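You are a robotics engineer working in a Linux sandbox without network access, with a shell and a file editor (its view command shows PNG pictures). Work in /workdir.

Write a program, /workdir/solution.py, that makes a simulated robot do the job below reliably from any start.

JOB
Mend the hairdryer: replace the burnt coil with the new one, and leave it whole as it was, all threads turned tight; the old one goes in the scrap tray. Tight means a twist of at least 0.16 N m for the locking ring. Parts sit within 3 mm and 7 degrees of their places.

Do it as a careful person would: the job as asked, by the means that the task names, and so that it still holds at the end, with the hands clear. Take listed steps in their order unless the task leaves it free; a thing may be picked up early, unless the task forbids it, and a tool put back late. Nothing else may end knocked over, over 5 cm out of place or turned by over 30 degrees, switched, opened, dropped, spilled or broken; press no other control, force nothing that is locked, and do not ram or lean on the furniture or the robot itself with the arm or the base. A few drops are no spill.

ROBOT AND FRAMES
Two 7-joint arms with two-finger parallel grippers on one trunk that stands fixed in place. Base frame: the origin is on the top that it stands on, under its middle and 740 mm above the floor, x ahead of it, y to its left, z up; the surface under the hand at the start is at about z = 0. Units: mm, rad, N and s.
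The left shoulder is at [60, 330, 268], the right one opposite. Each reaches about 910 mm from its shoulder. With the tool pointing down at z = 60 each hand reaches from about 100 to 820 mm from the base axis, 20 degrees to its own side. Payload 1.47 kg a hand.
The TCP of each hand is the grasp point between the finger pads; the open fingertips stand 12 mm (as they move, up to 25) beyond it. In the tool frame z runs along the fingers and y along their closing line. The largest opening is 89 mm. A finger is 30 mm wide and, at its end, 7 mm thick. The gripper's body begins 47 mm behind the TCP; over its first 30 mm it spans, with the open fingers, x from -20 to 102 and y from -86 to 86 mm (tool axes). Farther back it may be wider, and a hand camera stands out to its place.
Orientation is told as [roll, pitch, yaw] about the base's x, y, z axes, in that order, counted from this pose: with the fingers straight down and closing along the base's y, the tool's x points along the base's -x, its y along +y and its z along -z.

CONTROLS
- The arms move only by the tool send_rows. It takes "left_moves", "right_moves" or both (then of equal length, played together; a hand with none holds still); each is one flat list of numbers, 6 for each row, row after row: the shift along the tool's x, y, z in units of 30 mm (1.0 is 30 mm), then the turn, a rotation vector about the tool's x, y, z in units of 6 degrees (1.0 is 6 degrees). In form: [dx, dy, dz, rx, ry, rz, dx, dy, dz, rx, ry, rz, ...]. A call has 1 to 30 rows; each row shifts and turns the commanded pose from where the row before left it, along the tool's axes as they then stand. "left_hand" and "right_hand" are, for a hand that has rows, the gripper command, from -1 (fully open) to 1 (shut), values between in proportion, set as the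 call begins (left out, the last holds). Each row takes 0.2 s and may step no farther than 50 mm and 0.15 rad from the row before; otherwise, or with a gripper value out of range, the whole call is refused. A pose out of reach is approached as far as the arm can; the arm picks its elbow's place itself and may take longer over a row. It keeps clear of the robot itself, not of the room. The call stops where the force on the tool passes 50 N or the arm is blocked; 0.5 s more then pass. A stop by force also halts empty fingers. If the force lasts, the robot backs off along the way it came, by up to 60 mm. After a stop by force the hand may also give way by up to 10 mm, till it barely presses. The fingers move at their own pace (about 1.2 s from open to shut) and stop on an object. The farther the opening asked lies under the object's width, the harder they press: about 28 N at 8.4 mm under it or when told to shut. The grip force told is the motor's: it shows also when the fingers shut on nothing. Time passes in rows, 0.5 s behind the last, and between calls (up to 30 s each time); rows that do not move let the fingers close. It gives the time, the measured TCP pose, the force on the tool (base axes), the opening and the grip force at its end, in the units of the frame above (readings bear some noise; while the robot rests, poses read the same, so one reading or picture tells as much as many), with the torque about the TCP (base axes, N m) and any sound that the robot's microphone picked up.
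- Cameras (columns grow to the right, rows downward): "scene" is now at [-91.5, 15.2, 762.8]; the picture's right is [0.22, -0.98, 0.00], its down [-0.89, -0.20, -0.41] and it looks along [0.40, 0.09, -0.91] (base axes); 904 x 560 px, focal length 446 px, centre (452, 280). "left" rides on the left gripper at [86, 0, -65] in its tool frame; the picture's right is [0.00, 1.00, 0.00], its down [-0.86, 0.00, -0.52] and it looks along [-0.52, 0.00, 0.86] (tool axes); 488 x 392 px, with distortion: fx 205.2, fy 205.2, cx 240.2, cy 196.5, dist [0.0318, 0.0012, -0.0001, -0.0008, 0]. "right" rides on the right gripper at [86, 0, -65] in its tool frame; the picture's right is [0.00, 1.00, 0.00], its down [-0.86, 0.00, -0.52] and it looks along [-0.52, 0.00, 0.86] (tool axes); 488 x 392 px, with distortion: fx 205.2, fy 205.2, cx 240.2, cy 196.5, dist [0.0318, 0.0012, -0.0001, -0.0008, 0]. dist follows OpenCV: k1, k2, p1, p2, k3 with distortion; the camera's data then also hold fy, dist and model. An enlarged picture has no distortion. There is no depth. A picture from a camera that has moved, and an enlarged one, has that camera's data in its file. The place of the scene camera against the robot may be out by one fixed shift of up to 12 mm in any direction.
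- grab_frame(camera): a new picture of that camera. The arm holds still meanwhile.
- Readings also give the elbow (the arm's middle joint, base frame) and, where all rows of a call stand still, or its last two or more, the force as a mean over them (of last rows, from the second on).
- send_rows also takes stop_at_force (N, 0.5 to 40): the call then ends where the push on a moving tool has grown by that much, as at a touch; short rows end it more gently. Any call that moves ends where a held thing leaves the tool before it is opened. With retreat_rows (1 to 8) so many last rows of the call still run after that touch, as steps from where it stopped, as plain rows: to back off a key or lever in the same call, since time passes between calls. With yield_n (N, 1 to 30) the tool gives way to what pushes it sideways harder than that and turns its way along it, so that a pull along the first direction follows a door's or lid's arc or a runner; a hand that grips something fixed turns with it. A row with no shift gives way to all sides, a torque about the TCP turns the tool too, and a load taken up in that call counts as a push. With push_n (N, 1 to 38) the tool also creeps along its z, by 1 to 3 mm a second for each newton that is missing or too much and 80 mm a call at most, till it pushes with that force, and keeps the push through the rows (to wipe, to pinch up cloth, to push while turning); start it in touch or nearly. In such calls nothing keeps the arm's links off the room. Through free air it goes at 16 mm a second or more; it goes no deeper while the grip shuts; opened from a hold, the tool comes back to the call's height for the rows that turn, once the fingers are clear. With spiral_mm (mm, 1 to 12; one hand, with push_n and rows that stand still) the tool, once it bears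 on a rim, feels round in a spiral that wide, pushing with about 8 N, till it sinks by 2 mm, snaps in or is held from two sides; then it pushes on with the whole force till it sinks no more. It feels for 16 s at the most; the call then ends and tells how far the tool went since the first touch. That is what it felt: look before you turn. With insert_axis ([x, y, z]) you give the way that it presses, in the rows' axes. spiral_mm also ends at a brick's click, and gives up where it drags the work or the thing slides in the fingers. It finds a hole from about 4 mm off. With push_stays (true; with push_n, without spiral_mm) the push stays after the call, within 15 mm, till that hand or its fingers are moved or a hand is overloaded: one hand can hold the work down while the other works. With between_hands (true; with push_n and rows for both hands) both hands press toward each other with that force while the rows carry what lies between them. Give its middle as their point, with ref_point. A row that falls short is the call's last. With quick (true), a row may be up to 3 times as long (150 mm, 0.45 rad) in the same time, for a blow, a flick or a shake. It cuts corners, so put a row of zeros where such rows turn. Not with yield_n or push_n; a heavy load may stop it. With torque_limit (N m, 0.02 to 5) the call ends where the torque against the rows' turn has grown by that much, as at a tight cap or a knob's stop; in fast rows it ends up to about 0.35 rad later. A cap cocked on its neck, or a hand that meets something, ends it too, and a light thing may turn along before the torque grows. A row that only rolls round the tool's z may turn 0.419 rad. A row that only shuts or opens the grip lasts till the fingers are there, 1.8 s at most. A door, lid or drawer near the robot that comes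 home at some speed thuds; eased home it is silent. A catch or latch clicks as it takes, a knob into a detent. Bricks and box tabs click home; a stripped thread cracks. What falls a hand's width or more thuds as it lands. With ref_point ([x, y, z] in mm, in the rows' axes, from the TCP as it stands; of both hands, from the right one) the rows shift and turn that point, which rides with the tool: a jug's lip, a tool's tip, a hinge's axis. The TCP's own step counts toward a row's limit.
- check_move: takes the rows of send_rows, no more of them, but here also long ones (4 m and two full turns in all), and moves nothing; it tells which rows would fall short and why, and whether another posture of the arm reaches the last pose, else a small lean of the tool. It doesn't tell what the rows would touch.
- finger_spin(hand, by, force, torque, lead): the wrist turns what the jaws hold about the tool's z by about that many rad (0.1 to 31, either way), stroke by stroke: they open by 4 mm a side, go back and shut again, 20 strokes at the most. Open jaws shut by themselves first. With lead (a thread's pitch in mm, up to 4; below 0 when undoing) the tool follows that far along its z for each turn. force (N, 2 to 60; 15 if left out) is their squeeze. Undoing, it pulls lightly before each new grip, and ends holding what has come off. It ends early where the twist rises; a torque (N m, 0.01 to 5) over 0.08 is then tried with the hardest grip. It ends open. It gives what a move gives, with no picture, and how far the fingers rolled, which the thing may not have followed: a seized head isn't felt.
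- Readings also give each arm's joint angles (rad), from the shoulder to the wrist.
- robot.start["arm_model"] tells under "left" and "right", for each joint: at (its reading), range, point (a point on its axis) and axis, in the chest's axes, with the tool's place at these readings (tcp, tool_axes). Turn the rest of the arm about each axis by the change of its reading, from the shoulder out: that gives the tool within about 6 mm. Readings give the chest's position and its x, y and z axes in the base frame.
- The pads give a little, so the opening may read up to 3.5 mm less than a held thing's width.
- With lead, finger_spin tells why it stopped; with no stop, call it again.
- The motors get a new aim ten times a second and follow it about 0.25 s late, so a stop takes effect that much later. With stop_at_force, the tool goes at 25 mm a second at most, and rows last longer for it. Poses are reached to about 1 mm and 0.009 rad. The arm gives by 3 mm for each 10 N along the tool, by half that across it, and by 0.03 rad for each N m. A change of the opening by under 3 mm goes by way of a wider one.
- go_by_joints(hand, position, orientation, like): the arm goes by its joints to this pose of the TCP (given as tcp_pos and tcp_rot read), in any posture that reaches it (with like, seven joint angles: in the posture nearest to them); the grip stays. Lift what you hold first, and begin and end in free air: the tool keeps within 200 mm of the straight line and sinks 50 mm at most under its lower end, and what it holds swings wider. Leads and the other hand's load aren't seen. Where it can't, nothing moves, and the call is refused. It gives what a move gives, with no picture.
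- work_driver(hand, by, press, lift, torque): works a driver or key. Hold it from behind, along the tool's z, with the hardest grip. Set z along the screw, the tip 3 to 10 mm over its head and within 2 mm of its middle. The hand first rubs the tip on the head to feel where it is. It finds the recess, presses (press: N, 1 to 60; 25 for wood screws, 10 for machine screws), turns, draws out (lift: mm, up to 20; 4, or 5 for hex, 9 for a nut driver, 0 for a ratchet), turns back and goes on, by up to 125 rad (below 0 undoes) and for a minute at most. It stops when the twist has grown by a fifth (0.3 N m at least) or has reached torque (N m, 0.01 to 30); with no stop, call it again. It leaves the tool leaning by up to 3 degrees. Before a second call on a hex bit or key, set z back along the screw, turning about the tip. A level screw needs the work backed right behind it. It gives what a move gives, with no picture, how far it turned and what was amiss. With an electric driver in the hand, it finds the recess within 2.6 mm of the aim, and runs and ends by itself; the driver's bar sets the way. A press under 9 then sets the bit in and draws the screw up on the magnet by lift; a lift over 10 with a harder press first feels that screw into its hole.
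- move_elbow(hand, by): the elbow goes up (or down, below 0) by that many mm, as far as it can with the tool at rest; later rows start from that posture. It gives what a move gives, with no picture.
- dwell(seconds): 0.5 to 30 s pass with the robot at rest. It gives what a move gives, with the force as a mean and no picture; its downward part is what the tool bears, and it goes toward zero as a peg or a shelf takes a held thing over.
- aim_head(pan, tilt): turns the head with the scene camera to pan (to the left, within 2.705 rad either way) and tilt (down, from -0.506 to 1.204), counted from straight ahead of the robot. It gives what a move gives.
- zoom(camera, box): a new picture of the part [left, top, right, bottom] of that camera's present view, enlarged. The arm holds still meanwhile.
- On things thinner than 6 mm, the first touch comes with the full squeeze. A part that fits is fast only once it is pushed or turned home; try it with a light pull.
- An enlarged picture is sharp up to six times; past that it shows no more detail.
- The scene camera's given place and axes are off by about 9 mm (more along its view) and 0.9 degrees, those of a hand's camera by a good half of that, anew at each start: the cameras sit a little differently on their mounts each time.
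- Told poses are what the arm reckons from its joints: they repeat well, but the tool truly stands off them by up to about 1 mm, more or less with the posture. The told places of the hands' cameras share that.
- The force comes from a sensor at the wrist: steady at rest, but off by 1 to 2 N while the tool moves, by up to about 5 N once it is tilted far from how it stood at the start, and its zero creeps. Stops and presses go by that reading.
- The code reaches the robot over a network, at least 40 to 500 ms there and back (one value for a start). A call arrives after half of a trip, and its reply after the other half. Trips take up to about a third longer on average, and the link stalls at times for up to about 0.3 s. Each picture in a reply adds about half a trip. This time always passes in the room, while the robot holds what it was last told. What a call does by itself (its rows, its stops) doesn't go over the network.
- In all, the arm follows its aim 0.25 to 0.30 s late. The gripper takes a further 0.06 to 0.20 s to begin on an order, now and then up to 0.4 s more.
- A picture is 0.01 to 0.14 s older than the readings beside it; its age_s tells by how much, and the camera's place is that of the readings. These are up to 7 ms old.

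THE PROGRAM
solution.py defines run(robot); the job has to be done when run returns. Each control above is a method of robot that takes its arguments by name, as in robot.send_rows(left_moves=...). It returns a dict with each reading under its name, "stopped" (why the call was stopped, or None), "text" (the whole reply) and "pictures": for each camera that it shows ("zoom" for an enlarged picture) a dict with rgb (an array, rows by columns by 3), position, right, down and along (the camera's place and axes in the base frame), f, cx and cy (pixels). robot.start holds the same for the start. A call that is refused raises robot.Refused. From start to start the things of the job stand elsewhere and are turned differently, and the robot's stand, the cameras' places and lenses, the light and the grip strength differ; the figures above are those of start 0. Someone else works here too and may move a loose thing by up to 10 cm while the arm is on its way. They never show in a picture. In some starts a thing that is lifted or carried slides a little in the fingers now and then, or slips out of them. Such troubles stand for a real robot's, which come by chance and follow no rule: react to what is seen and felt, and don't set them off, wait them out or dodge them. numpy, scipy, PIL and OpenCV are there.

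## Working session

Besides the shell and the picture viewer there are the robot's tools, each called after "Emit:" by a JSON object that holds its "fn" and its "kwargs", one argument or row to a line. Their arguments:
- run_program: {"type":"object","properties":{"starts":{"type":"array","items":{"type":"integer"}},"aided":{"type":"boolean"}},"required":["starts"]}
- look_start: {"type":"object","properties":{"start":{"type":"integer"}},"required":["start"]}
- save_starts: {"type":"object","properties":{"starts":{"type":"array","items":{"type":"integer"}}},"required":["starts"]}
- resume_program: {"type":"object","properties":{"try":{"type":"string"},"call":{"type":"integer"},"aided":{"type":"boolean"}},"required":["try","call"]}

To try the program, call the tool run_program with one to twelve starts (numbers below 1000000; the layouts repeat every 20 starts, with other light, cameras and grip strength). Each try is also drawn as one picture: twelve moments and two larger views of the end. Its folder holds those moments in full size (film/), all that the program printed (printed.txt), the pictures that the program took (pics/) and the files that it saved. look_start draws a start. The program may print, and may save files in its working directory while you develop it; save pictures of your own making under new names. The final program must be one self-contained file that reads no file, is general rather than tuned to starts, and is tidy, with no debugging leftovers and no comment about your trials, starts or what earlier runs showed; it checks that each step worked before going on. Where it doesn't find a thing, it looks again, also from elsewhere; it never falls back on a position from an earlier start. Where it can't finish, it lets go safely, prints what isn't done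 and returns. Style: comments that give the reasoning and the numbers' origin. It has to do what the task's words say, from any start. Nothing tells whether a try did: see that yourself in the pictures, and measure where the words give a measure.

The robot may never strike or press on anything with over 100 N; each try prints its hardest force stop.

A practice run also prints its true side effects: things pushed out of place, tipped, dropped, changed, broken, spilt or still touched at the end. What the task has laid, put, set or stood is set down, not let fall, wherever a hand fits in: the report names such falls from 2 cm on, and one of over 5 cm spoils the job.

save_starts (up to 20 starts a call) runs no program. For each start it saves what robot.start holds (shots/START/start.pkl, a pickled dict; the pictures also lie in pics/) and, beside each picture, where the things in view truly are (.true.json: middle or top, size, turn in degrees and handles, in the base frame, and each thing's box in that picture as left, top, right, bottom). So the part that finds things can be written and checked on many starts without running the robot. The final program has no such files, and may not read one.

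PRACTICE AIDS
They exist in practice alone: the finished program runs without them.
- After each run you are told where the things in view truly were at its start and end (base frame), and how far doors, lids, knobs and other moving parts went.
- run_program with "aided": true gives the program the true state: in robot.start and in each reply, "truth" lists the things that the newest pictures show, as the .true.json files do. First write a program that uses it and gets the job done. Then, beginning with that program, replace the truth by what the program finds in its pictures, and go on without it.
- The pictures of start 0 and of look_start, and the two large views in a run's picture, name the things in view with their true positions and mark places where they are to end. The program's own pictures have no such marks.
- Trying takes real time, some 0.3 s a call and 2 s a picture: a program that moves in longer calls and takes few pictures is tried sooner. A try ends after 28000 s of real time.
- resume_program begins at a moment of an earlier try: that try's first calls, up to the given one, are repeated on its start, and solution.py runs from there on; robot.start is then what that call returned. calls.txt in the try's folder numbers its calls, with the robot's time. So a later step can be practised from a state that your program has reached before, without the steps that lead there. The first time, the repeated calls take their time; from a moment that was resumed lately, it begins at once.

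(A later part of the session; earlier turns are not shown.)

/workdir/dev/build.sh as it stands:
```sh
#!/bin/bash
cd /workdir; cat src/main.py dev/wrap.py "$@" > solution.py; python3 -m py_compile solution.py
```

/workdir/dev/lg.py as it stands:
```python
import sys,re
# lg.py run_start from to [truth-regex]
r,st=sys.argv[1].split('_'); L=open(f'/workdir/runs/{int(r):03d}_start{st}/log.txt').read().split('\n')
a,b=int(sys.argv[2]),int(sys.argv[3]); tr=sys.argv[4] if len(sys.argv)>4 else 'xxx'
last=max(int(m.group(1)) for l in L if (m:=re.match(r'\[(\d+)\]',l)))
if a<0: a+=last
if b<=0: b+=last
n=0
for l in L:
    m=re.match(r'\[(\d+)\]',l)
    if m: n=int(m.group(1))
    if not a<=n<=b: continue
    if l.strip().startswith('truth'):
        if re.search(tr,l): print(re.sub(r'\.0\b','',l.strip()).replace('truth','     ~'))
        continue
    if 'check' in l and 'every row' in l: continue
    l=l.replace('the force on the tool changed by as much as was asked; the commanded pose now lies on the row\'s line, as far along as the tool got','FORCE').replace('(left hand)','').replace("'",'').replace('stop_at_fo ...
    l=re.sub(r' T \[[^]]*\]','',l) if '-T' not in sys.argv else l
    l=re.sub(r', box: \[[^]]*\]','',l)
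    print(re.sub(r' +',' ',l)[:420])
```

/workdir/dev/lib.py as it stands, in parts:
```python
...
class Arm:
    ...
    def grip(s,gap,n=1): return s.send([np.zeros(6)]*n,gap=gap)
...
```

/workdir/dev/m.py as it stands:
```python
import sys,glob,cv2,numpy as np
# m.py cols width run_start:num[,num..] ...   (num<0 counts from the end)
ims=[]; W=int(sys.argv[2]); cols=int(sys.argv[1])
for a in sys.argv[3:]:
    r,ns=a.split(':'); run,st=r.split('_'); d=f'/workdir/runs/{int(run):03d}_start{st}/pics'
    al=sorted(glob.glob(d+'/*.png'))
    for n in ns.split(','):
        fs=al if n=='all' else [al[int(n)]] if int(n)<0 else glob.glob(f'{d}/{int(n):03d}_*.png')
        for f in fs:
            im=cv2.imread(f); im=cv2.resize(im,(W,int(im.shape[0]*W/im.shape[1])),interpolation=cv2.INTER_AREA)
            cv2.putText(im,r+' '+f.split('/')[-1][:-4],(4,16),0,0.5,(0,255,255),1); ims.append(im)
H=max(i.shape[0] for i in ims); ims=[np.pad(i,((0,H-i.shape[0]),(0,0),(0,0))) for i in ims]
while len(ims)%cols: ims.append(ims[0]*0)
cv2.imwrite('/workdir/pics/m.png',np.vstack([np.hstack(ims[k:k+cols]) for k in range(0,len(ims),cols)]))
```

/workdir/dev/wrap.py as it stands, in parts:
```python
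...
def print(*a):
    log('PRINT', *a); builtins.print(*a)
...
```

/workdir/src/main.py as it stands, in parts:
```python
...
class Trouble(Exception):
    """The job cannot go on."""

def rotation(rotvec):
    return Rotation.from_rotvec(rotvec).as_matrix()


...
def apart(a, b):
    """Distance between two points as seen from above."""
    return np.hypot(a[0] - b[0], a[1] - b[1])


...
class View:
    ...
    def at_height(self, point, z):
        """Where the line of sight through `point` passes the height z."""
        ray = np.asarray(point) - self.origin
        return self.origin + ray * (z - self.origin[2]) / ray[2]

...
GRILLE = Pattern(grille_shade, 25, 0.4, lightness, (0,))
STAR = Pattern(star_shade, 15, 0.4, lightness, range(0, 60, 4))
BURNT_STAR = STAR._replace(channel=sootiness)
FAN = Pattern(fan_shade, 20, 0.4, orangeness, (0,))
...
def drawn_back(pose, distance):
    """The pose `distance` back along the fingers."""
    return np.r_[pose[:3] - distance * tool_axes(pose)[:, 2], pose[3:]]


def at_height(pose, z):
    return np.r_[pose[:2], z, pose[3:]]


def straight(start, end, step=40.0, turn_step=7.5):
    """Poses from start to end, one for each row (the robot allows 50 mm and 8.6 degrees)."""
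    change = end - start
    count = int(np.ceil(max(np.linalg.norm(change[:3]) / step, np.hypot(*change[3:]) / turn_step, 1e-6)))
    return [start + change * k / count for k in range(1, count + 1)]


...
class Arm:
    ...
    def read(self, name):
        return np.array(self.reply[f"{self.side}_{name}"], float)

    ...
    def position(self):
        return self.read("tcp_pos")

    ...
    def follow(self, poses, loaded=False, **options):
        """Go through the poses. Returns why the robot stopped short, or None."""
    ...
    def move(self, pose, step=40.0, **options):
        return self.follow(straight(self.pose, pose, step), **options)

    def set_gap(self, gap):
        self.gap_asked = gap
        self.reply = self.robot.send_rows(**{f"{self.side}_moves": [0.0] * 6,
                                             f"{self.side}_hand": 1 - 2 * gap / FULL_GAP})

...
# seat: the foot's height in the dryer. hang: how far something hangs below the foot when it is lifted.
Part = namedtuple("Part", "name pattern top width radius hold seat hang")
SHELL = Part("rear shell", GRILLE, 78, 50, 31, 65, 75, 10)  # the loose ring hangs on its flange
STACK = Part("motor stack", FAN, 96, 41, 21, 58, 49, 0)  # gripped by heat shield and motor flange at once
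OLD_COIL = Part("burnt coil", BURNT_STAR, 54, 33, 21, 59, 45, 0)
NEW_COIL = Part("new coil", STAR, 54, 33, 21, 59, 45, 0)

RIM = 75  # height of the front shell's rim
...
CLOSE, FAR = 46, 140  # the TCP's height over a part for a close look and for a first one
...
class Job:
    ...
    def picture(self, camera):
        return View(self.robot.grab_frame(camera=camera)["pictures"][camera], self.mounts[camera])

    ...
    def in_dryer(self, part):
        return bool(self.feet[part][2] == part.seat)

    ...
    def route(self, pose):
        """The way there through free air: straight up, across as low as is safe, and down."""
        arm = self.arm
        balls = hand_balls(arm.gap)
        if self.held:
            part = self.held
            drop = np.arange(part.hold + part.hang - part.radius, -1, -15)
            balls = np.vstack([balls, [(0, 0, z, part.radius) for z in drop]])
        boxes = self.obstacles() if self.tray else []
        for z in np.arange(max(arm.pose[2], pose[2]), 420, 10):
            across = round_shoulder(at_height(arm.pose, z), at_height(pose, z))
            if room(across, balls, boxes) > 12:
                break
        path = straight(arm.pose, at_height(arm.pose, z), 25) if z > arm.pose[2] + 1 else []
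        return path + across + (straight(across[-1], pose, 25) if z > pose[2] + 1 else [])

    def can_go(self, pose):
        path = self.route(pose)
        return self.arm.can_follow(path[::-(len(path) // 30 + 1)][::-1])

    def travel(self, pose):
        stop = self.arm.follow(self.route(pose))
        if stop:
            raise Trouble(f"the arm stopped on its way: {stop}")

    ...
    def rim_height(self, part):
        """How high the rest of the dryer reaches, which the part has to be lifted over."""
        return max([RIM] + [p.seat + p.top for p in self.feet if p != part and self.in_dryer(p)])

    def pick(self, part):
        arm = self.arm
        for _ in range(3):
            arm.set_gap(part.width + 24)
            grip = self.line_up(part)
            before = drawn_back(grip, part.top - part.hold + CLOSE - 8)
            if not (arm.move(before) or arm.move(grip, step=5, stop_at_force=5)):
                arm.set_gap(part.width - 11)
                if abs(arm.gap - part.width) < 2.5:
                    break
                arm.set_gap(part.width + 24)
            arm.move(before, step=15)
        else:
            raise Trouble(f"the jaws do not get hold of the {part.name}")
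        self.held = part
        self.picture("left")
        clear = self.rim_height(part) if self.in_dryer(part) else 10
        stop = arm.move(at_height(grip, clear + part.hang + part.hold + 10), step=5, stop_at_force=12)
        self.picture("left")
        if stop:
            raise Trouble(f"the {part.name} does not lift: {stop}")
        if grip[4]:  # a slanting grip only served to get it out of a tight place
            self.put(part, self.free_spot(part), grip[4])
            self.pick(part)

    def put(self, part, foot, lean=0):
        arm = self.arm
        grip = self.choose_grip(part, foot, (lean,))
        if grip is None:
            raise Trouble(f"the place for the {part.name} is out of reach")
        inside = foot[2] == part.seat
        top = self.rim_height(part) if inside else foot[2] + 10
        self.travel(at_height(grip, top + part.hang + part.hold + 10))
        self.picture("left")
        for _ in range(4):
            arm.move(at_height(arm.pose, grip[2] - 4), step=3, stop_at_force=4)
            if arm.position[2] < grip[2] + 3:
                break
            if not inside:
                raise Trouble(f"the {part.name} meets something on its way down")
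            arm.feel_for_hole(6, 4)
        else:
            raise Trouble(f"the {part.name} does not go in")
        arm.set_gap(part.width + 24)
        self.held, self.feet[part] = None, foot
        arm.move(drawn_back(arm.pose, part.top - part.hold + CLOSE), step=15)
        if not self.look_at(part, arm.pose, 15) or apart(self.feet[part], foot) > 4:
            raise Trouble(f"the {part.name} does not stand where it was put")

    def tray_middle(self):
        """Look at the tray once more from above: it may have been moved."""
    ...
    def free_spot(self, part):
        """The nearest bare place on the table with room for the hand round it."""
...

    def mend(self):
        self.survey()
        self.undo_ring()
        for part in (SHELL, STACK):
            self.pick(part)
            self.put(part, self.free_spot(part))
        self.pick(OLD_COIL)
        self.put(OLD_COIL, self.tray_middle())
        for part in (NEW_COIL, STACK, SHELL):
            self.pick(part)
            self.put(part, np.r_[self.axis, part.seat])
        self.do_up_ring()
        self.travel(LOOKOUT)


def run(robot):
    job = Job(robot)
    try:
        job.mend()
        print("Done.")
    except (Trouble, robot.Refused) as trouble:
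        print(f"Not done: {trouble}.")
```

```bash
cd /workdir; for s in 0 1 2 4 5; do ls runs/021_start$s/pics/*_left.png | xargs -n1 basename | tr '\n' ' '; echo; done; python3 - <<'E'
import glob,subprocess
a=[]
for s,idx in [(5,[-3,-2,-1]),(1,[-3,-2,-1]),(2,[-3,-2,-1]),(4,[-4,-1]),(0,[-3,-1])]:
    f=sorted(glob.glob(f'/workdir/runs/021_start{s}/pics/*_left.png'))
    a.append(f'21_{s}:'+','.join(str(int(f[i].split('/')[-1][:3])) for i in idx))
subprocess.run(['python3','dev/m.py','4','460']+a)
E
```

```text
000_left.png 106_left.png 109_left.png 112_left.png 127_left.png 129_left.png 132_left.png 147_left.png 149_left.png 152_left.png 155_left.png 210_left.png 212_left.png 215_left.png 
000_left.png 111_left.png 114_left.png 117_left.png 132_left.png 134_left.png 137_left.png 
000_left.png 112_left.png 114_left.png 117_left.png 132_left.png 134_left.png 137_left.png 152_left.png 154_left.png 157_left.png 160_left.png 178_left.png 180_left.png 183_left.png 201_left.png 203_left.png 206_left.png 223_left.png 225_left.png 229_left.png 
000_left.png 109_left.png 112_left.png 115_left.png 130_left.png 132_left.png 135_left.png 150_left.png 152_left.png 155_left.png 158_left.png 
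000_left.png 105_left.png 107_left.png 111_left.png 125_left.png 128_left.png 131_left.png 
```

View /workdir/pics/m.png

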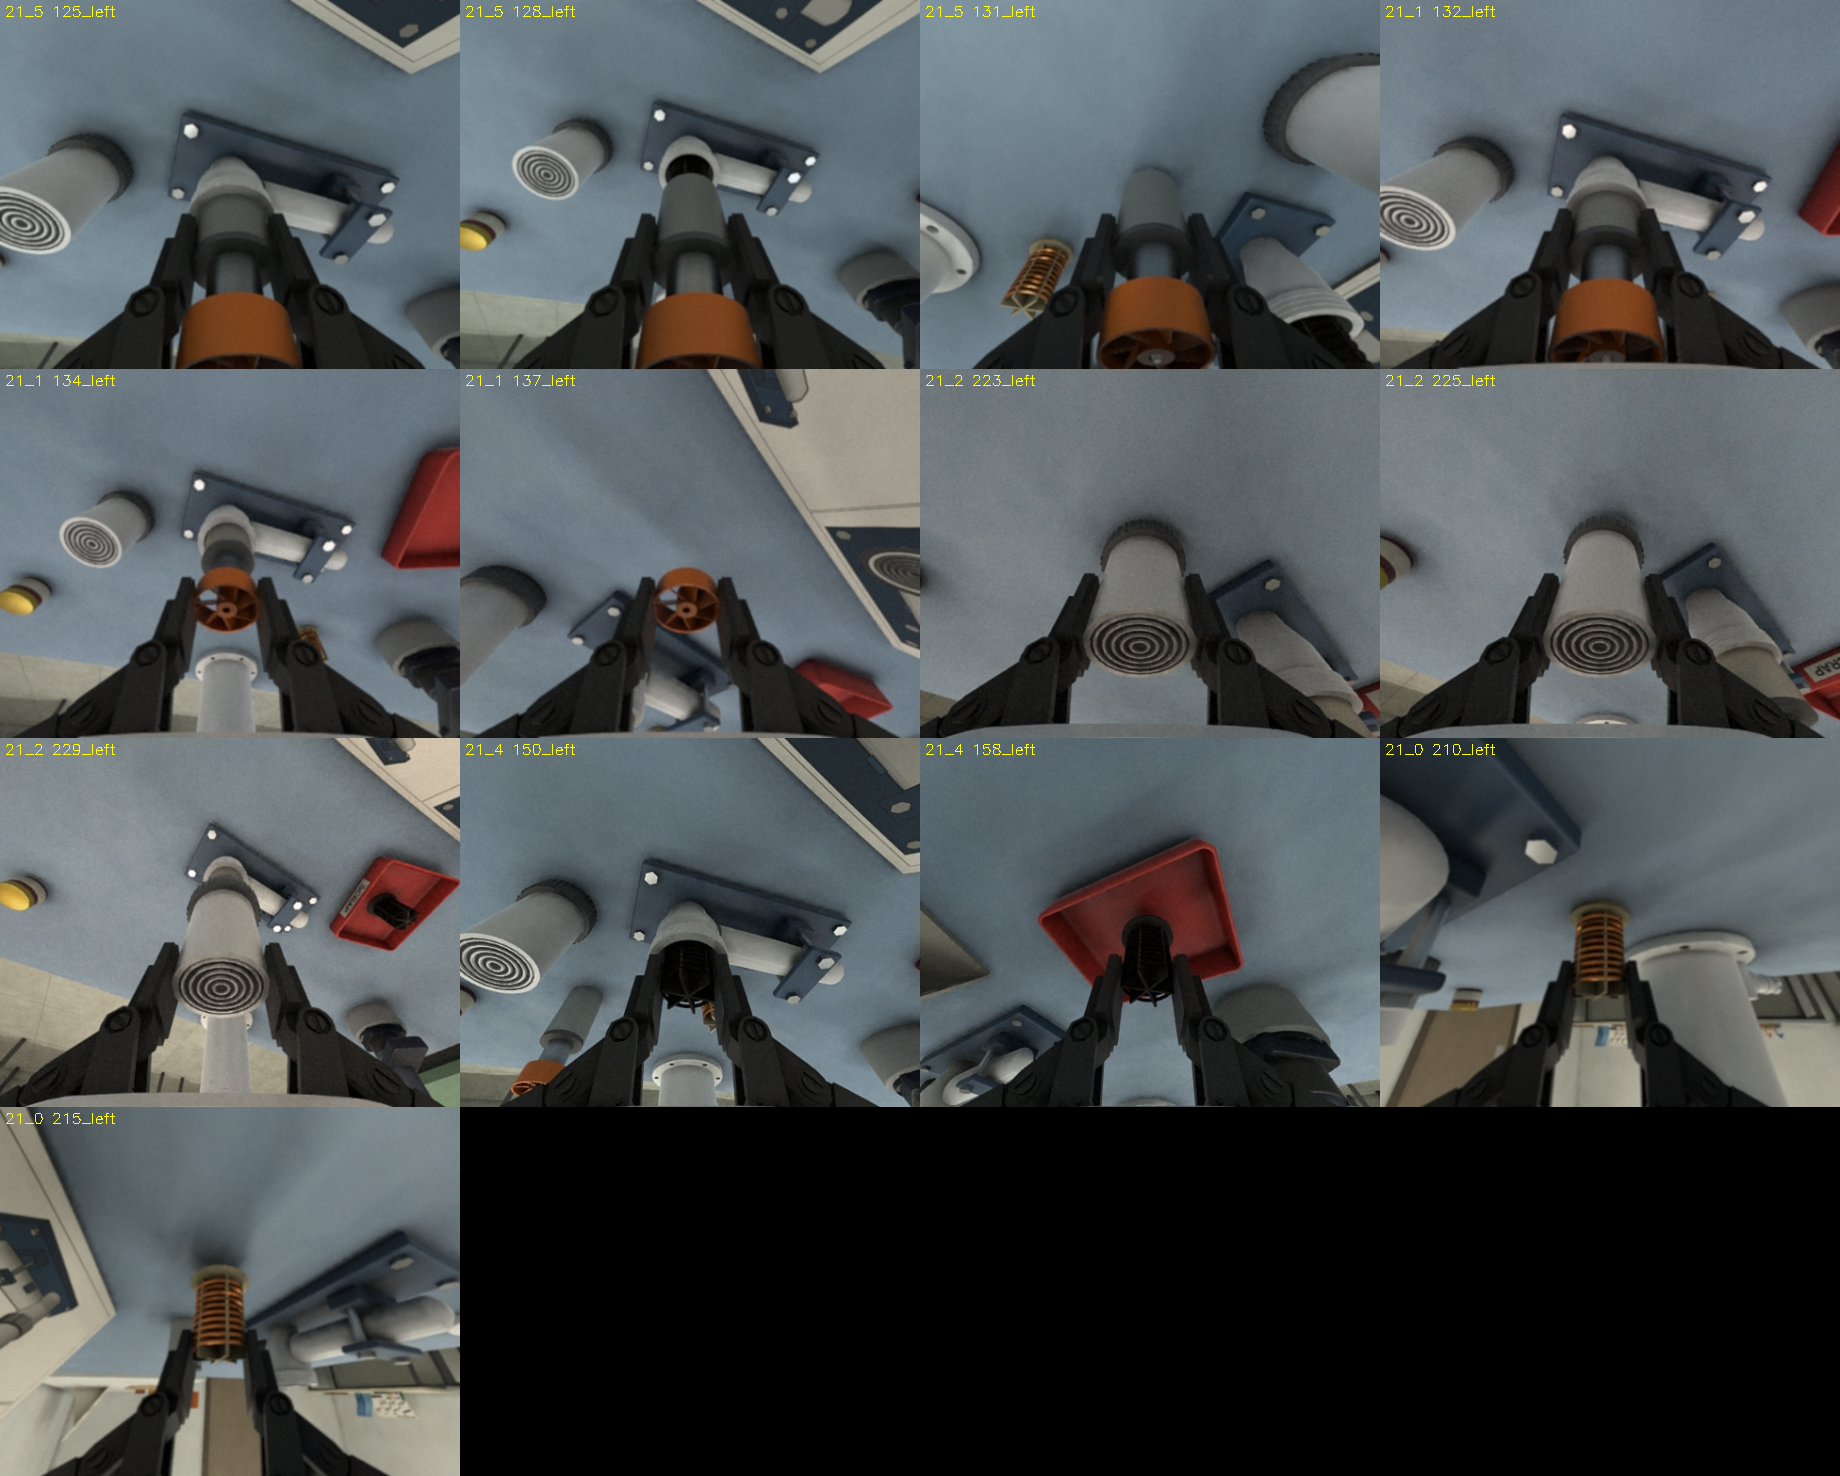

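```bash
cd /workdir; python3 - <<'E'
s=open('src/main.py').read()
def rep(a,b):
    global s
    assert s.count(a)==1,(s.count(a),a)
    s=s.replace(a,b)
rep('''def rotation(rotvec):''','''class Slipped(Trouble):
    """The jaws no longer hold what they took."""


def rotation(rotvec):''')
rep('''Part = namedtuple("Part", "name pattern top width radius hold seat hang")
SHELL = Part("rear shell", GRILLE, 78, 50, 31, 65, 75, 10)  # the loose ring hangs on its flange
STACK = Part("motor stack", FAN, 96, 41, 21, 58, 49, 0)  # gripped by heat shield and motor flange at once
OLD_COIL = Part("burnt coil", BURNT_STAR, 54, 33, 21, 59, 45, 0)
NEW_COIL = Part("new coil", STAR, 54, 33, 21, 59, 45, 0)
''','''# slide: how far it may slide down the fingers and still be held.
Part = namedtuple("Part", "name pattern top width radius hold seat hang slide")
SHELL = Part("rear shell", GRILLE, 78, 50, 31, 65, 75, 10, 30)  # the loose ring hangs on its flange
STACK = Part("motor stack", FAN, 96, 41, 21, 58, 49, 0, 22)  # gripped by heat shield and motor flange at once
OLD_COIL = Part("burnt coil", BURNT_STAR, 54, 33, 21, 59, 45, 0, 20)
NEW_COIL = Part("new coil", STAR, 54, 33, 21, 59, 45, 0, 20)
''')
rep("np.arange(part.hold + part.hang - part.radius, -1, -15)","np.arange(part.hold + part.hang + part.slide - part.radius - 10, -1, -15)")
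rep('''        stop = self.arm.follow(self.route(pose))
''','''        stop = self.arm.follow(self.route(pose))
        self.check_hold()
''')
rep('''    def can_go(self''','''    def check_hold(self):
        if self.held and abs(self.arm.gap - self.held.width) > 2.5:
            raise Slipped(f"the {self.held.name} slipped from the fingers")

    def can_go(self''')
rep('''        self.picture("left")
        clear = self.rim_height(part) if self.in_dryer(part) else 10
        stop = arm.move(at_height(grip, clear + part.hang + part.hold + 10), step=5, stop_at_force=12)
        self.picture("left")
        if stop:
            raise Trouble(f"the {part.name} does not lift: {stop}")
''','''        clear = (self.rim_height(part) if self.in_dryer(part) else 0) + part.hang + part.slide
        for pose in straight(grip, at_height(grip, clear + part.hold), 12 if part is STACK else 200):
            stop = arm.move(pose, step=5, stop_at_force=12)
            self.check_hold()
            if stop:
                raise Trouble(f"the {part.name} does not lift: {stop}")
        self.picture("left")
''')
rep('''        top = self.rim_height(part) if inside else foot[2] + 10
        self.travel(at_height(grip, top + part.hang + part.hold + 10))
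''','''        top = self.rim_height(part) if inside else foot[2]
        self.travel(at_height(grip, top + part.hang + part.slide + part.hold + 3))
''')
rep('''            if arm.position[2] < grip[2] + 3:
''','''            self.check_hold()
            if arm.position[2] < grip[2] + part.slide:
''')
rep('''        arm.move(drawn_back(arm.pose, part.top - part.hold + CLOSE), step=15)
''','''        arm.move(drawn_back(grip, part.top - part.hold + CLOSE), step=15)
''')
rep('''    def mend(self):''','''    def transfer(self, part, destination):
        for _ in range(4):
            try:
                self.pick(part)
                return self.put(part, destination())
            except Slipped as slip:
                print(slip)
                self.picture("left")
                self.picture("scene")
                if self.arm.gap > part.width - 8:
                    raise
                self.held = None
                self.arm.set_gap(part.width + 24)
                over_dryer = apart(self.arm.pose, self.axis) < 8
                self.feet[part] = np.r_[self.axis, part.seat] if over_dryer else np.r_[self.arm.pose[:2], 0]
                self.arm.move(self.arm.pose + [0, 0, 50, 0, 0])
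        raise Trouble(f"the {part.name} keeps slipping")

    def mend(self):''')
rep('''            self.pick(part)
            self.put(part, self.free_spot(part))
        self.pick(OLD_COIL)
        self.put(OLD_COIL, self.tray_middle())
        for part in (NEW_COIL, STACK, SHELL):
            self.pick(part)
            self.put(part, np.r_[self.axis, part.seat])
''','''            self.transfer(part, lambda: self.free_spot(part))
        self.transfer(OLD_COIL, self.tray_middle)
        for part in (NEW_COIL, STACK, SHELL):
            self.transfer(part, lambda: np.r_[self.axis, part.seat])
''')
open('src/main.py','w').write(s)
E
dev/build.sh; python3 dev/lg.py 21_3 -14 0 ring -T;  python3 dev/lg.py 21_6 -12 -4 ring -T
```

```text
[244] do_up_ring n=6 {torque_limit: 0.35} t=420.2 [392.3 211.2 81.9] [ 0. -52. -159.8] F [2.6, 0.7, 3.0] T [-0.09, 0.22, 0.07] gap 61.2 15.7 
[245] do_up_ring/regrip_ring/set_gap n=1 {g: -0.64} t=421.2 [391.9 211.7 81.4] [ 0. -52. -159.8] F [1.0, 0.8, -0.7] T [-0.1, 0.18, 0.03] gap 72.8 0.2 
[246] do_up_ring/regrip_ring n=13 t=424.5 [382.1 215.5 81.1] [ -0.3 -52.1 -69.8] F [1.5, 0.9, -0.4] T [-0.11, 0.12, -0.2] gap 72.8 0.0 
[247] do_up_ring/regrip_ring/set_gap n=1 {g: -0.26} t=426.4 [382.6 215.8 81.3] [ -0.2 -52.1 -69.9] F [0.9, 1.6, 0.2] T [-0.13, 0.05, -0.12] gap 61.2 16.0 
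[248] do_up_ring n=30 {torque_limit: 0.35} t=433.1 [391.7 213. 80.7] [ -0.3 -52.1 -144.6] F [4.9, 0.3, -0.2] T [0.01, 0.23, 0.13] gap 61.2 15.4 
[249] do_up_ring n=6 {torque_limit: 0.35} t=434.9 [392.5 211.3 80.3] [ -0.6 -51.7 -159. ] F [3.7, 0.1, -0.8] T [-0.11, 0.18, 0.36] gap 61.2 15.3 
[250] do_up_ring/regrip_ring/set_gap n=1 {g: -0.64} t=436.1 [391.7 211.1 80.4] [ 0.2 -51.8 -160.2] F [1.1, 0.5, -0.3] T [-0.07, 0.14, 0.01] gap 72.8 0.1 
[251] do_up_ring/regrip_ring n=13 t=439.3 [382.2 215.7 80.4] [ -0.1 -51.9 -70. ] F [1.1, 1.0, -0.3] T [-0.12, 0.08, -0.15] gap 72.8 0.0 
[252] do_up_ring/regrip_ring/set_gap n=1 {g: -0.26} t=441.3 [382.5 215.9 80.5] [ -0.2 -51.9 -69.9] F [1.1, 0.9, 0.6] T [-0.08, 0.13, -0.14] gap 61.2 15.1 
[253] do_up_ring n=30 {torque_limit: 0.35} t=443.4 [383.9 216.3 80.6] [ 0. -52.1 -79.4] F [2.2, 1.3, 0.3] T [-0.09, 0.07, -0.36] gap 60.5 14.1 STOP stopped in row 5 : the torque grew by the amount asked; the commanded pose is now the measured one 
[254] do_up_ring/leave_ring/set_gap n=1 {g: -0.71} t=444.7 [383.6 216.2 80.3] [ -0.1 -52. -79. ] F [0.9, 0.8, 0.3] T [-0.02, 0.09, -0.11] gap 75.9 0.1 
[255] do_up_ring/leave_ring n=6 t=446.5 [387.8 215.6 80.5] [ 0.2 -51.9 -114.7] F [1.1, 0.4, -0.3] T [-0.07, 0.11, -0.11] gap 75.9 0.0 
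[256] do_up_ring/leave_ring n=6 t=448.3 [431.6 308.5 160. ] [ -0.4 -52.1 -114.6] F [0.8, 0.8, -0.1] T [-0.09, 0.09, -0.05] gap 75.9 0.0 
[257] do_up_ring/leave_ring n=7 t=450.3 [384.7 208.7 218.8] [ 0.4 0. -114.8] F [0.1, 0.3, -0.1] T [-0.04, 0.02, 0.0] gap 75.9 0.0 
[258] travel n=12 t=453.4 [370.9 400.1 350.3] [ 0.1 -0.3 -135.1] F [0.3, 0.6, 0.0] T [-0.09, 0.04, 0.0] gap 75.9 0.0 
PRINT Done.

[246] do_up_ring/regrip_ring n=13 t=447.4 [418.3 250.7 81.2] [ 0.5 -51.8 -71.7] F [0.1, -0.1, 0.2] T [0.03, 0.01, -0.02] gap 72.4 0.1 
[247] do_up_ring/regrip_ring/set_gap n=1 {g: -0.26} t=449.3 [418.4 250.7 81.4] [ -0.3 -51.8 -71. ] F [-0.2, 0.5, 0.4] T [-0.03, -0.01, -0.01] gap 61.2 16.1 
[248] do_up_ring n=30 {torque_limit: 0.35} t=456.0 [426.9 247.8 80.7] [ -0.1 -51.9 -145.7] F [2.9, -0.2, 0.4] T [-0.07, 0.0, 0.21] gap 61.2 16.0 
[249] do_up_ring n=6 {torque_limit: 0.35} t=457.9 [427.8 246.1 80.4] [ 0. -51.8 -160.6] F [3.0, -0.3, 0.8] T [-0.06, 0.0, 0.34] gap 61.2 16.4 
[250] do_up_ring/regrip_ring/set_gap n=1 {g: -0.64} t=459.2 [426.7 245.8 80.7] [ 0. -51.9 -161.1] F [0.2, 0.5, -0.3] T [-0.07, 0.06, 0.06] gap 72.4 0.0 
[251] do_up_ring/regrip_ring n=13 t=462.6 [417.7 250.5 80.4] [ -0.1 -52.1 -71.1] F [-0.1, 0.4, -0.1] T [-0.05, -0.01, -0.03] gap 72.4 0.1 
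[252] do_up_ring/regrip_ring/set_gap n=1 {g: -0.26} t=464.4 [418.1 250.8 80.8] [ 0.2 -52.1 -71.2] F [3.3, 0.9, 0.0] T [-0.02, 0.03, -0.07] gap 61.2 17.0 
[253] do_up_ring n=30 {torque_limit: 0.35} t=465.5 [417.9 252.3 80.9] [ -0.1 -52.1 -71.7] F [0.2, 3.6, 1.4] T [-0.03, 0.09, -0.11] gap 60.8 15.4 STOP stopped in row 2 : the torque grew by the amount asked; the commanded pose is now the measured one 
[254] do_up_ring/leave_ring/set_gap n=1 {g: -0.71} t=466.8 [417.9 251.1 80.8] [ -0.2 -52.1 -71.2] F [0.0, 0.3, 0.4] T [0.01, 0.02, -0.03] gap 76.0 0.0 
```

Emit:
{"fn": "run_program", "kwargs": {
  "starts": [0,2,4,5,8,9,10,11,12,13,14,15],
  "aided": true
}}

```text
start 0: the program ran to its end; ended at 609 s after 350 calls; force stops 0; side effects: none; picture: runs/022_start0/film.png
truly, at the start (base frame, mm): coil middle [162.0, 265.0, 27.0], turned -152.0 degrees; rear shell middle [315.0, 279.0, 114.0], turned -135.0 degrees; locking ring middle [315.0, 279.0, 74.0], turned -135.0 degrees; scrap top [150.0, 32.0, 4.0], turned 53.0 degrees; leaflet middle [438.0, -40.0, 133.0], turned -127.0 degrees; jam pot middle [350.0, 583.0, 18.0], turned -149.0 degrees; scrap tray middle [150.0, 32.0, 15.0], turned 53.0 degrees
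truly, at the end (base frame, mm): heat shield middle [315.0, 278.0, 77.0], turned -135.0 degrees; fan motor middle [315.0, 278.0, 123.0], turned -135.0 degrees; fan wheel middle [315.0, 278.0, 138.0], turned -135.0 degrees; rear shell middle [315.0, 279.0, 114.0], turned -134.0 degrees; locking ring middle [315.0, 279.0, 74.0], turned -125.0 degrees; burnt coil middle [152.0, 30.0, 31.0], turned 163.0 degrees; scrap top [150.0, 32.0, 4.0], turned 53.0 degrees; jam pot middle [350.0, 583.0, 18.0], turned -149.0 degrees
the new coil slipped from the fingers
Done.

start 2: the program ran to its end; ended at 496 s after 264 calls; force stops 0; side effects: none; picture: runs/022_start2/film.png
truly, at the start (base frame, mm): coil middle [221.0, 133.0, 27.0], turned -88.0 degrees; rear shell middle [421.0, 244.0, 114.0], turned -135.0 degrees; locking ring middle [421.0, 244.0, 74.0], turned -135.0 degrees; scrap top [305.0, 16.0, 4.0], turned 150.0 degrees; leaflet middle [511.0, -63.0, 133.0], turned -132.0 degrees; scrap tray middle [305.0, 16.0, 15.0], turned 150.0 degrees; jam pot middle [456.0, 548.0, 18.0], turned -149.0 degrees
truly, at the end (base frame, mm): heat shield middle [421.0, 244.0, 77.0], turned -149.0 degrees; fan motor middle [421.0, 244.0, 123.0], turned -150.0 degrees; fan wheel middle [421.0, 244.0, 138.0], turned -150.0 degrees; rear shell middle [421.0, 244.0, 114.0], turned -135.0 degrees; locking ring middle [421.0, 244.0, 74.0], turned -45.0 degrees; burnt coil middle [305.0, 16.0, 31.0], turned -174.0 degrees; scrap top [305.0, 16.0, 4.0], turned 150.0 degrees; jam pot middle [456.0, 548.0, 18.0], turned -149.0 degrees
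Done.

start 4: the program ran to its end; ended at 455 s after 258 calls; force stops 0; side effects: none; picture: runs/022_start4/film.png
truly, at the start (base frame, mm): coil middle [247.0, 193.0, 27.0], turned 3.0 degrees; rear shell middle [350.0, 173.0, 114.0], turned -135.0 degrees; locking ring middle [350.0, 173.0, 74.0], turned -135.0 degrees; scrap top [153.0, -96.0, 4.0], turned -144.0 degrees; leaflet middle [529.0, 16.0, 133.0], turned -150.0 degrees; jam pot middle [385.0, 477.0, 18.0], turned -148.0 degrees; scrap tray middle [153.0, -96.0, 15.0], turned -144.0 degrees
truly, at the end (base frame, mm): heat shield middle [351.0, 173.0, 77.0], turned -134.0 degrees; fan motor middle [351.0, 173.0, 123.0], turned -130.0 degrees; fan wheel middle [351.0, 173.0, 138.0], turned -131.0 degrees; rear shell middle [350.0, 173.0, 114.0], turned -134.0 degrees; locking ring middle [350.0, 173.0, 74.0], turned -132.0 degrees; burnt coil middle [154.0, -97.0, 31.0], turned 176.0 degrees; scrap top [153.0, -96.0, 4.0], turned -144.0 degrees; jam pot middle [385.0, 477.0, 18.0], turned -148.0 degrees
Done.

start 5: the program ran to its end; ended at 598 s after 301 calls; force stops 0; side effects: none; picture: runs/022_start5/film.png
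truly, at the start (base frame, mm): coil middle [169.0, 255.0, 27.0], turned 132.0 degrees; rear shell middle [350.0, 173.0, 114.0], turned -135.0 degrees; locking ring middle [350.0, 173.0, 74.0], turned -135.0 degrees; scrap top [131.0, -145.0, 4.0], turned -135.0 degrees; leaflet middle [581.0, 79.0, 133.0], turned -142.0 degrees; jam pot middle [385.0, 477.0, 18.0], turned -149.0 degrees
truly, at the end (base frame, mm): heat shield middle [351.0, 174.0, 77.0], turned -45.0 degrees; fan motor middle [351.0, 174.0, 123.0], turned -45.0 degrees; fan wheel middle [351.0, 174.0, 138.0], turned -45.0 degrees; rear shell middle [350.0, 174.0, 114.0], turned -134.0 degrees; locking ring middle [350.0, 173.0, 74.0], turned -43.0 degrees; burnt coil middle [132.0, -145.0, 31.0], turned 172.0 degrees; scrap top [131.0, -145.0, 4.0], turned -135.0 degrees; jam pot middle [385.0, 477.0, 18.0], turned -149.0 degrees
Done.

start 8: the program ran to its end; ended at 548 s after 264 calls; force stops 0; side effects: none; picture: runs/022_start8/film.png
truly, at the start (base frame, mm): coil middle [200.0, 126.0, 27.0], turned -122.0 degrees; rear shell middle [421.0, 244.0, 114.0], turned -135.0 degrees; locking ring middle [421.0, 244.0, 74.0], turned -135.0 degrees; scrap top [202.0, -74.0, 4.0], turned -135.0 degrees; leaflet middle [510.0, -51.0, 133.0], turned -144.0 degrees; jam pot middle [456.0, 548.0, 18.0], turned -149.0 degrees; scrap tray middle [202.0, -74.0, 15.0], turned -135.0 degrees
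truly, at the end (base frame, mm): heat shield middle [422.0, 245.0, 77.0], turned -135.0 degrees; fan motor middle [422.0, 245.0, 123.0], turned -135.0 degrees; fan wheel middle [422.0, 245.0, 138.0], turned -135.0 degrees; rear shell middle [421.0, 244.0, 114.0], turned -135.0 degrees; locking ring middle [421.0, 244.0, 74.0], turned -48.0 degrees; burnt coil middle [200.0, -75.0, 31.0], turned 167.0 degrees; scrap top [202.0, -74.0, 4.0], turned -135.0 degrees; jam pot middle [456.0, 548.0, 18.0], turned -149.0 degrees
Done.

start 9: the program ran to its end; ended at 492 s after 263 calls; force stops 0; side effects: none; picture: runs/022_start9/film.png
truly, at the start (base frame, mm): coil middle [375.0, -10.0, 27.0], turned 11.0 degrees; rear shell middle [350.0, 173.0, 114.0], turned -135.0 degrees; locking ring middle [350.0, 173.0, 74.0], turned -135.0 degrees; scrap top [131.0, -145.0, 4.0], turned -135.0 degrees; leaflet middle [510.0, -178.0, 133.0], turned -135.0 degrees; scrap tray middle [131.0, -145.0, 15.0], turned -135.0 degrees; jam pot middle [385.0, 477.0, 18.0], turned -149.0 degrees
truly, at the end (base frame, mm): heat shield middle [350.0, 174.0, 77.0], turned -134.0 degrees; fan motor middle [350.0, 174.0, 123.0], turned -134.0 degrees; fan wheel middle [350.0, 174.0, 138.0], turned -134.0 degrees; rear shell middle [350.0, 173.0, 114.0], turned -135.0 degrees; locking ring middle [350.0, 173.0, 74.0], turned -132.0 degrees; burnt coil middle [133.0, -146.0, 31.0], turned 172.0 degrees; scrap top [131.0, -145.0, 4.0], turned -135.0 degrees; jam pot middle [385.0, 477.0, 18.0], turned -149.0 degrees
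Done.

start 10: the program ran to its end; ended at 39 s after 24 calls; force stops 0; side effects: hk ring is still touched; picture: runs/022_start10/film.png
truly, at the start (base frame, mm): coil middle [183.0, 216.0, 27.0], turned 111.0 degrees; rear shell middle [279.0, 173.0, 114.0], turned -135.0 degrees; locking ring middle [279.0, 173.0, 74.0], turned -135.0 degrees; scrap top [60.0, -145.0, 4.0], turned -135.0 degrees; leaflet middle [507.0, 84.0, 133.0], turned -124.0 degrees; jam pot middle [315.0, 477.0, 18.0], turned -149.0 degrees
truly, at the end (base frame, mm): coil middle [183.0, 216.0, 27.0], turned 111.0 degrees; rear shell middle [279.0, 173.0, 114.0], turned -135.0 degrees; locking ring middle [279.0, 173.0, 74.0], turned -64.0 degrees; scrap top [60.0, -145.0, 4.0], turned -135.0 degrees; leaflet middle [507.0, 84.0, 133.0], turned -124.0 degrees; jam pot middle [315.0, 477.0, 18.0], turned -149.0 degrees; scrap tray middle [60.0, -145.0, 15.0], turned -135.0 degrees
Not done: the ring does not turn: out of reach.

start 11: the program ran to its end; ended at 505 s after 267 calls; force stops 0; side effects: none; picture: runs/022_start11/film.png
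truly, at the start (base frame, mm): coil middle [356.0, 107.0, 27.0], turned -141.0 degrees; rear shell middle [350.0, 244.0, 114.0], turned -135.0 degrees; locking ring middle [350.0, 244.0, 74.0], turned -135.0 degrees; scrap top [218.0, 7.0, 4.0], turned 152.0 degrees; leaflet middle [599.0, 62.0, 133.0], turned -130.0 degrees; scrap tray middle [218.0, 7.0, 15.0], turned 152.0 degrees; jam pot middle [385.0, 548.0, 18.0], turned -149.0 degrees
truly, at the end (base frame, mm): heat shield middle [349.0, 244.0, 76.0], turned -136.0 degrees; fan motor middle [349.0, 243.0, 123.0], turned -140.0 degrees; fan wheel middle [349.0, 243.0, 137.0], turned -140.0 degrees; rear shell middle [350.0, 243.0, 114.0], turned -135.0 degrees; locking ring middle [350.0, 244.0, 74.0], turned -37.0 degrees; burnt coil middle [219.0, 7.0, 31.0], turned 177.0 degrees; scrap top [218.0, 7.0, 4.0], turned 152.0 degrees; jam pot middle [385.0, 548.0, 18.0], turned -149.0 degrees
Done.

start 12: the program ran to its end; ended at 477 s after 258 calls; force stops 0; side effects: none; picture: runs/022_start12/film.png
truly, at the start (base frame, mm): coil middle [85.0, 58.0, 27.0], turned 129.0 degrees; rear shell middle [315.0, 209.0, 114.0], turned -135.0 degrees; locking ring middle [315.0, 209.0, 74.0], turned -135.0 degrees; scrap top [95.0, -110.0, 4.0], turned -135.0 degrees; leaflet middle [523.0, -37.0, 133.0], turned -148.0 degrees; jam pot middle [350.0, 513.0, 18.0], turned -149.0 degrees
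truly, at the end (base frame, mm): heat shield middle [315.0, 209.0, 77.0], turned -135.0 degrees; fan motor middle [315.0, 209.0, 123.0], turned -135.0 degrees; fan wheel middle [315.0, 209.0, 138.0], turned -135.0 degrees; rear shell middle [315.0, 208.0, 114.0], turned -134.0 degrees; locking ring middle [315.0, 209.0, 74.0], turned -134.0 degrees; burnt coil middle [97.0, -111.0, 31.0], turned 166.0 degrees; scrap top [95.0, -110.0, 4.0], turned -135.0 degrees; jam pot middle [350.0, 513.0, 18.0], turned -149.0 degrees
Done.

start 13: the program ran to its end; ended at 42 s after 24 calls; force stops 0; side effects: hk ring is still touched; picture: runs/022_start13/film.png
truly, at the start (base frame, mm): coil middle [152.0, 260.0, 27.0], turned -101.0 degrees; rear shell middle [279.0, 173.0, 114.0], turned -135.0 degrees; locking ring middle [279.0, 173.0, 74.0], turned -135.0 degrees; scrap top [60.0, -145.0, 4.0], turned -135.0 degrees; leaflet middle [541.0, 58.0, 133.0], turned -131.0 degrees; jam pot middle [315.0, 477.0, 18.0], turned -148.0 degrees
truly, at the end (base frame, mm): coil middle [152.0, 260.0, 27.0], turned -101.0 degrees; rear shell middle [279.0, 173.0, 114.0], turned -135.0 degrees; locking ring middle [279.0, 173.0, 74.0], turned -51.0 degrees; scrap top [60.0, -145.0, 4.0], turned -135.0 degrees; leaflet middle [541.0, 58.0, 133.0], turned -131.0 degrees; jam pot middle [315.0, 477.0, 18.0], turned -148.0 degrees; scrap tray middle [60.0, -145.0, 15.0], turned -135.0 degrees
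Not done: the ring does not turn: out of reach.

start 14: the program ran to its end; ended at 50 s after 24 calls; force stops 0; side effects: hk ring is still touched; picture: runs/022_start14/film.png
truly, at the start (base frame, mm): coil middle [97.0, 65.0, 27.0], turned -53.0 degrees; rear shell middle [279.0, 173.0, 114.0], turned -135.0 degrees; locking ring middle [279.0, 173.0, 74.0], turned -135.0 degrees; scrap top [60.0, -145.0, 4.0], turned -135.0 degrees; leaflet middle [466.0, 20.0, 133.0], turned -141.0 degrees; jam pot middle [315.0, 477.0, 18.0], turned -149.0 degrees
truly, at the end (base frame, mm): coil middle [97.0, 65.0, 27.0], turned -53.0 degrees; rear shell middle [279.0, 173.0, 114.0], turned -135.0 degrees; locking ring middle [279.0, 173.0, 74.0], turned -49.0 degrees; scrap top [60.0, -145.0, 4.0], turned -135.0 degrees; leaflet middle [466.0, 20.0, 133.0], turned -141.0 degrees; jam pot middle [315.0, 477.0, 18.0], turned -149.0 degrees; scrap tray middle [60.0, -145.0, 15.0], turned -135.0 degrees
Not done: the ring does not turn: out of reach.

start 15: the program ran to its end; ended at 608 s after 268 calls; force stops 0; side effects: none; picture: runs/022_start15/film.png
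truly, at the start (base frame, mm): coil middle [212.0, 197.0, 27.0], turned 174.0 degrees; rear shell middle [279.0, 102.0, 114.0], turned -135.0 degrees; locking ring middle [279.0, 102.0, 74.0], turned -135.0 degrees; scrap top [101.0, -111.0, 4.0], turned 135.0 degrees; leaflet middle [512.0, -43.0, 133.0], turned -118.0 degrees; jam pot middle [315.0, 407.0, 18.0], turned -149.0 degrees
truly, at the end (base frame, mm): heat shield middle [280.0, 102.0, 77.0], turned -134.0 degrees; fan motor middle [279.0, 102.0, 123.0], turned -134.0 degrees; fan wheel middle [279.0, 102.0, 138.0], turned -133.0 degrees; rear shell middle [279.0, 103.0, 114.0], turned -135.0 degrees; locking ring middle [279.0, 102.0, 74.0], turned -93.0 degrees; burnt coil middle [102.0, -112.0, 31.0], turned -174.0 degrees; scrap top [101.0, -111.0, 4.0], turned 135.0 degrees; jam pot middle [315.0, 407.0, 18.0], turned -149.0 degrees
Done.
```

```bash
cd /workdir && ls && ls dev runs | head -100 && wc -l src/main.py
```

```text
__pycache__
dev
pics
runs
shots
solution.py
src
start0
dev:
build.sh
collect.py
d1.py
d2.py
d3.py
lg.py
lib.py
m.py
mk.sh
mock.py
mont.py
t1.py
t2.py
t3.py
t4.py
t5.py
util.py
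v.py
wrap.py

runs:
002_start0
003_start1
004_start1
005_start1
006_start1
007_start1
008_start1
009_start1
010_start1
011_start1
012_start1
013_start1
014_start17
015_start17
016_start1
017_start1
018_start0
018_start12
018_start13
018_start15
018_start17
018_start19
018_start2
018_start9
019_start1
019_start15
019_start2
019_start9
020_start1
020_start15
020_start2
020_start9
021_start0
021_start1
021_start2
021_start3
021_start4
021_start5
021_start6
021_start7
022_start0
022_start10
022_start11
022_start12
022_start13
022_start14
022_start15
022_start2
022_start4
022_start5
022_start8
022_start9
873 src/main.py
```

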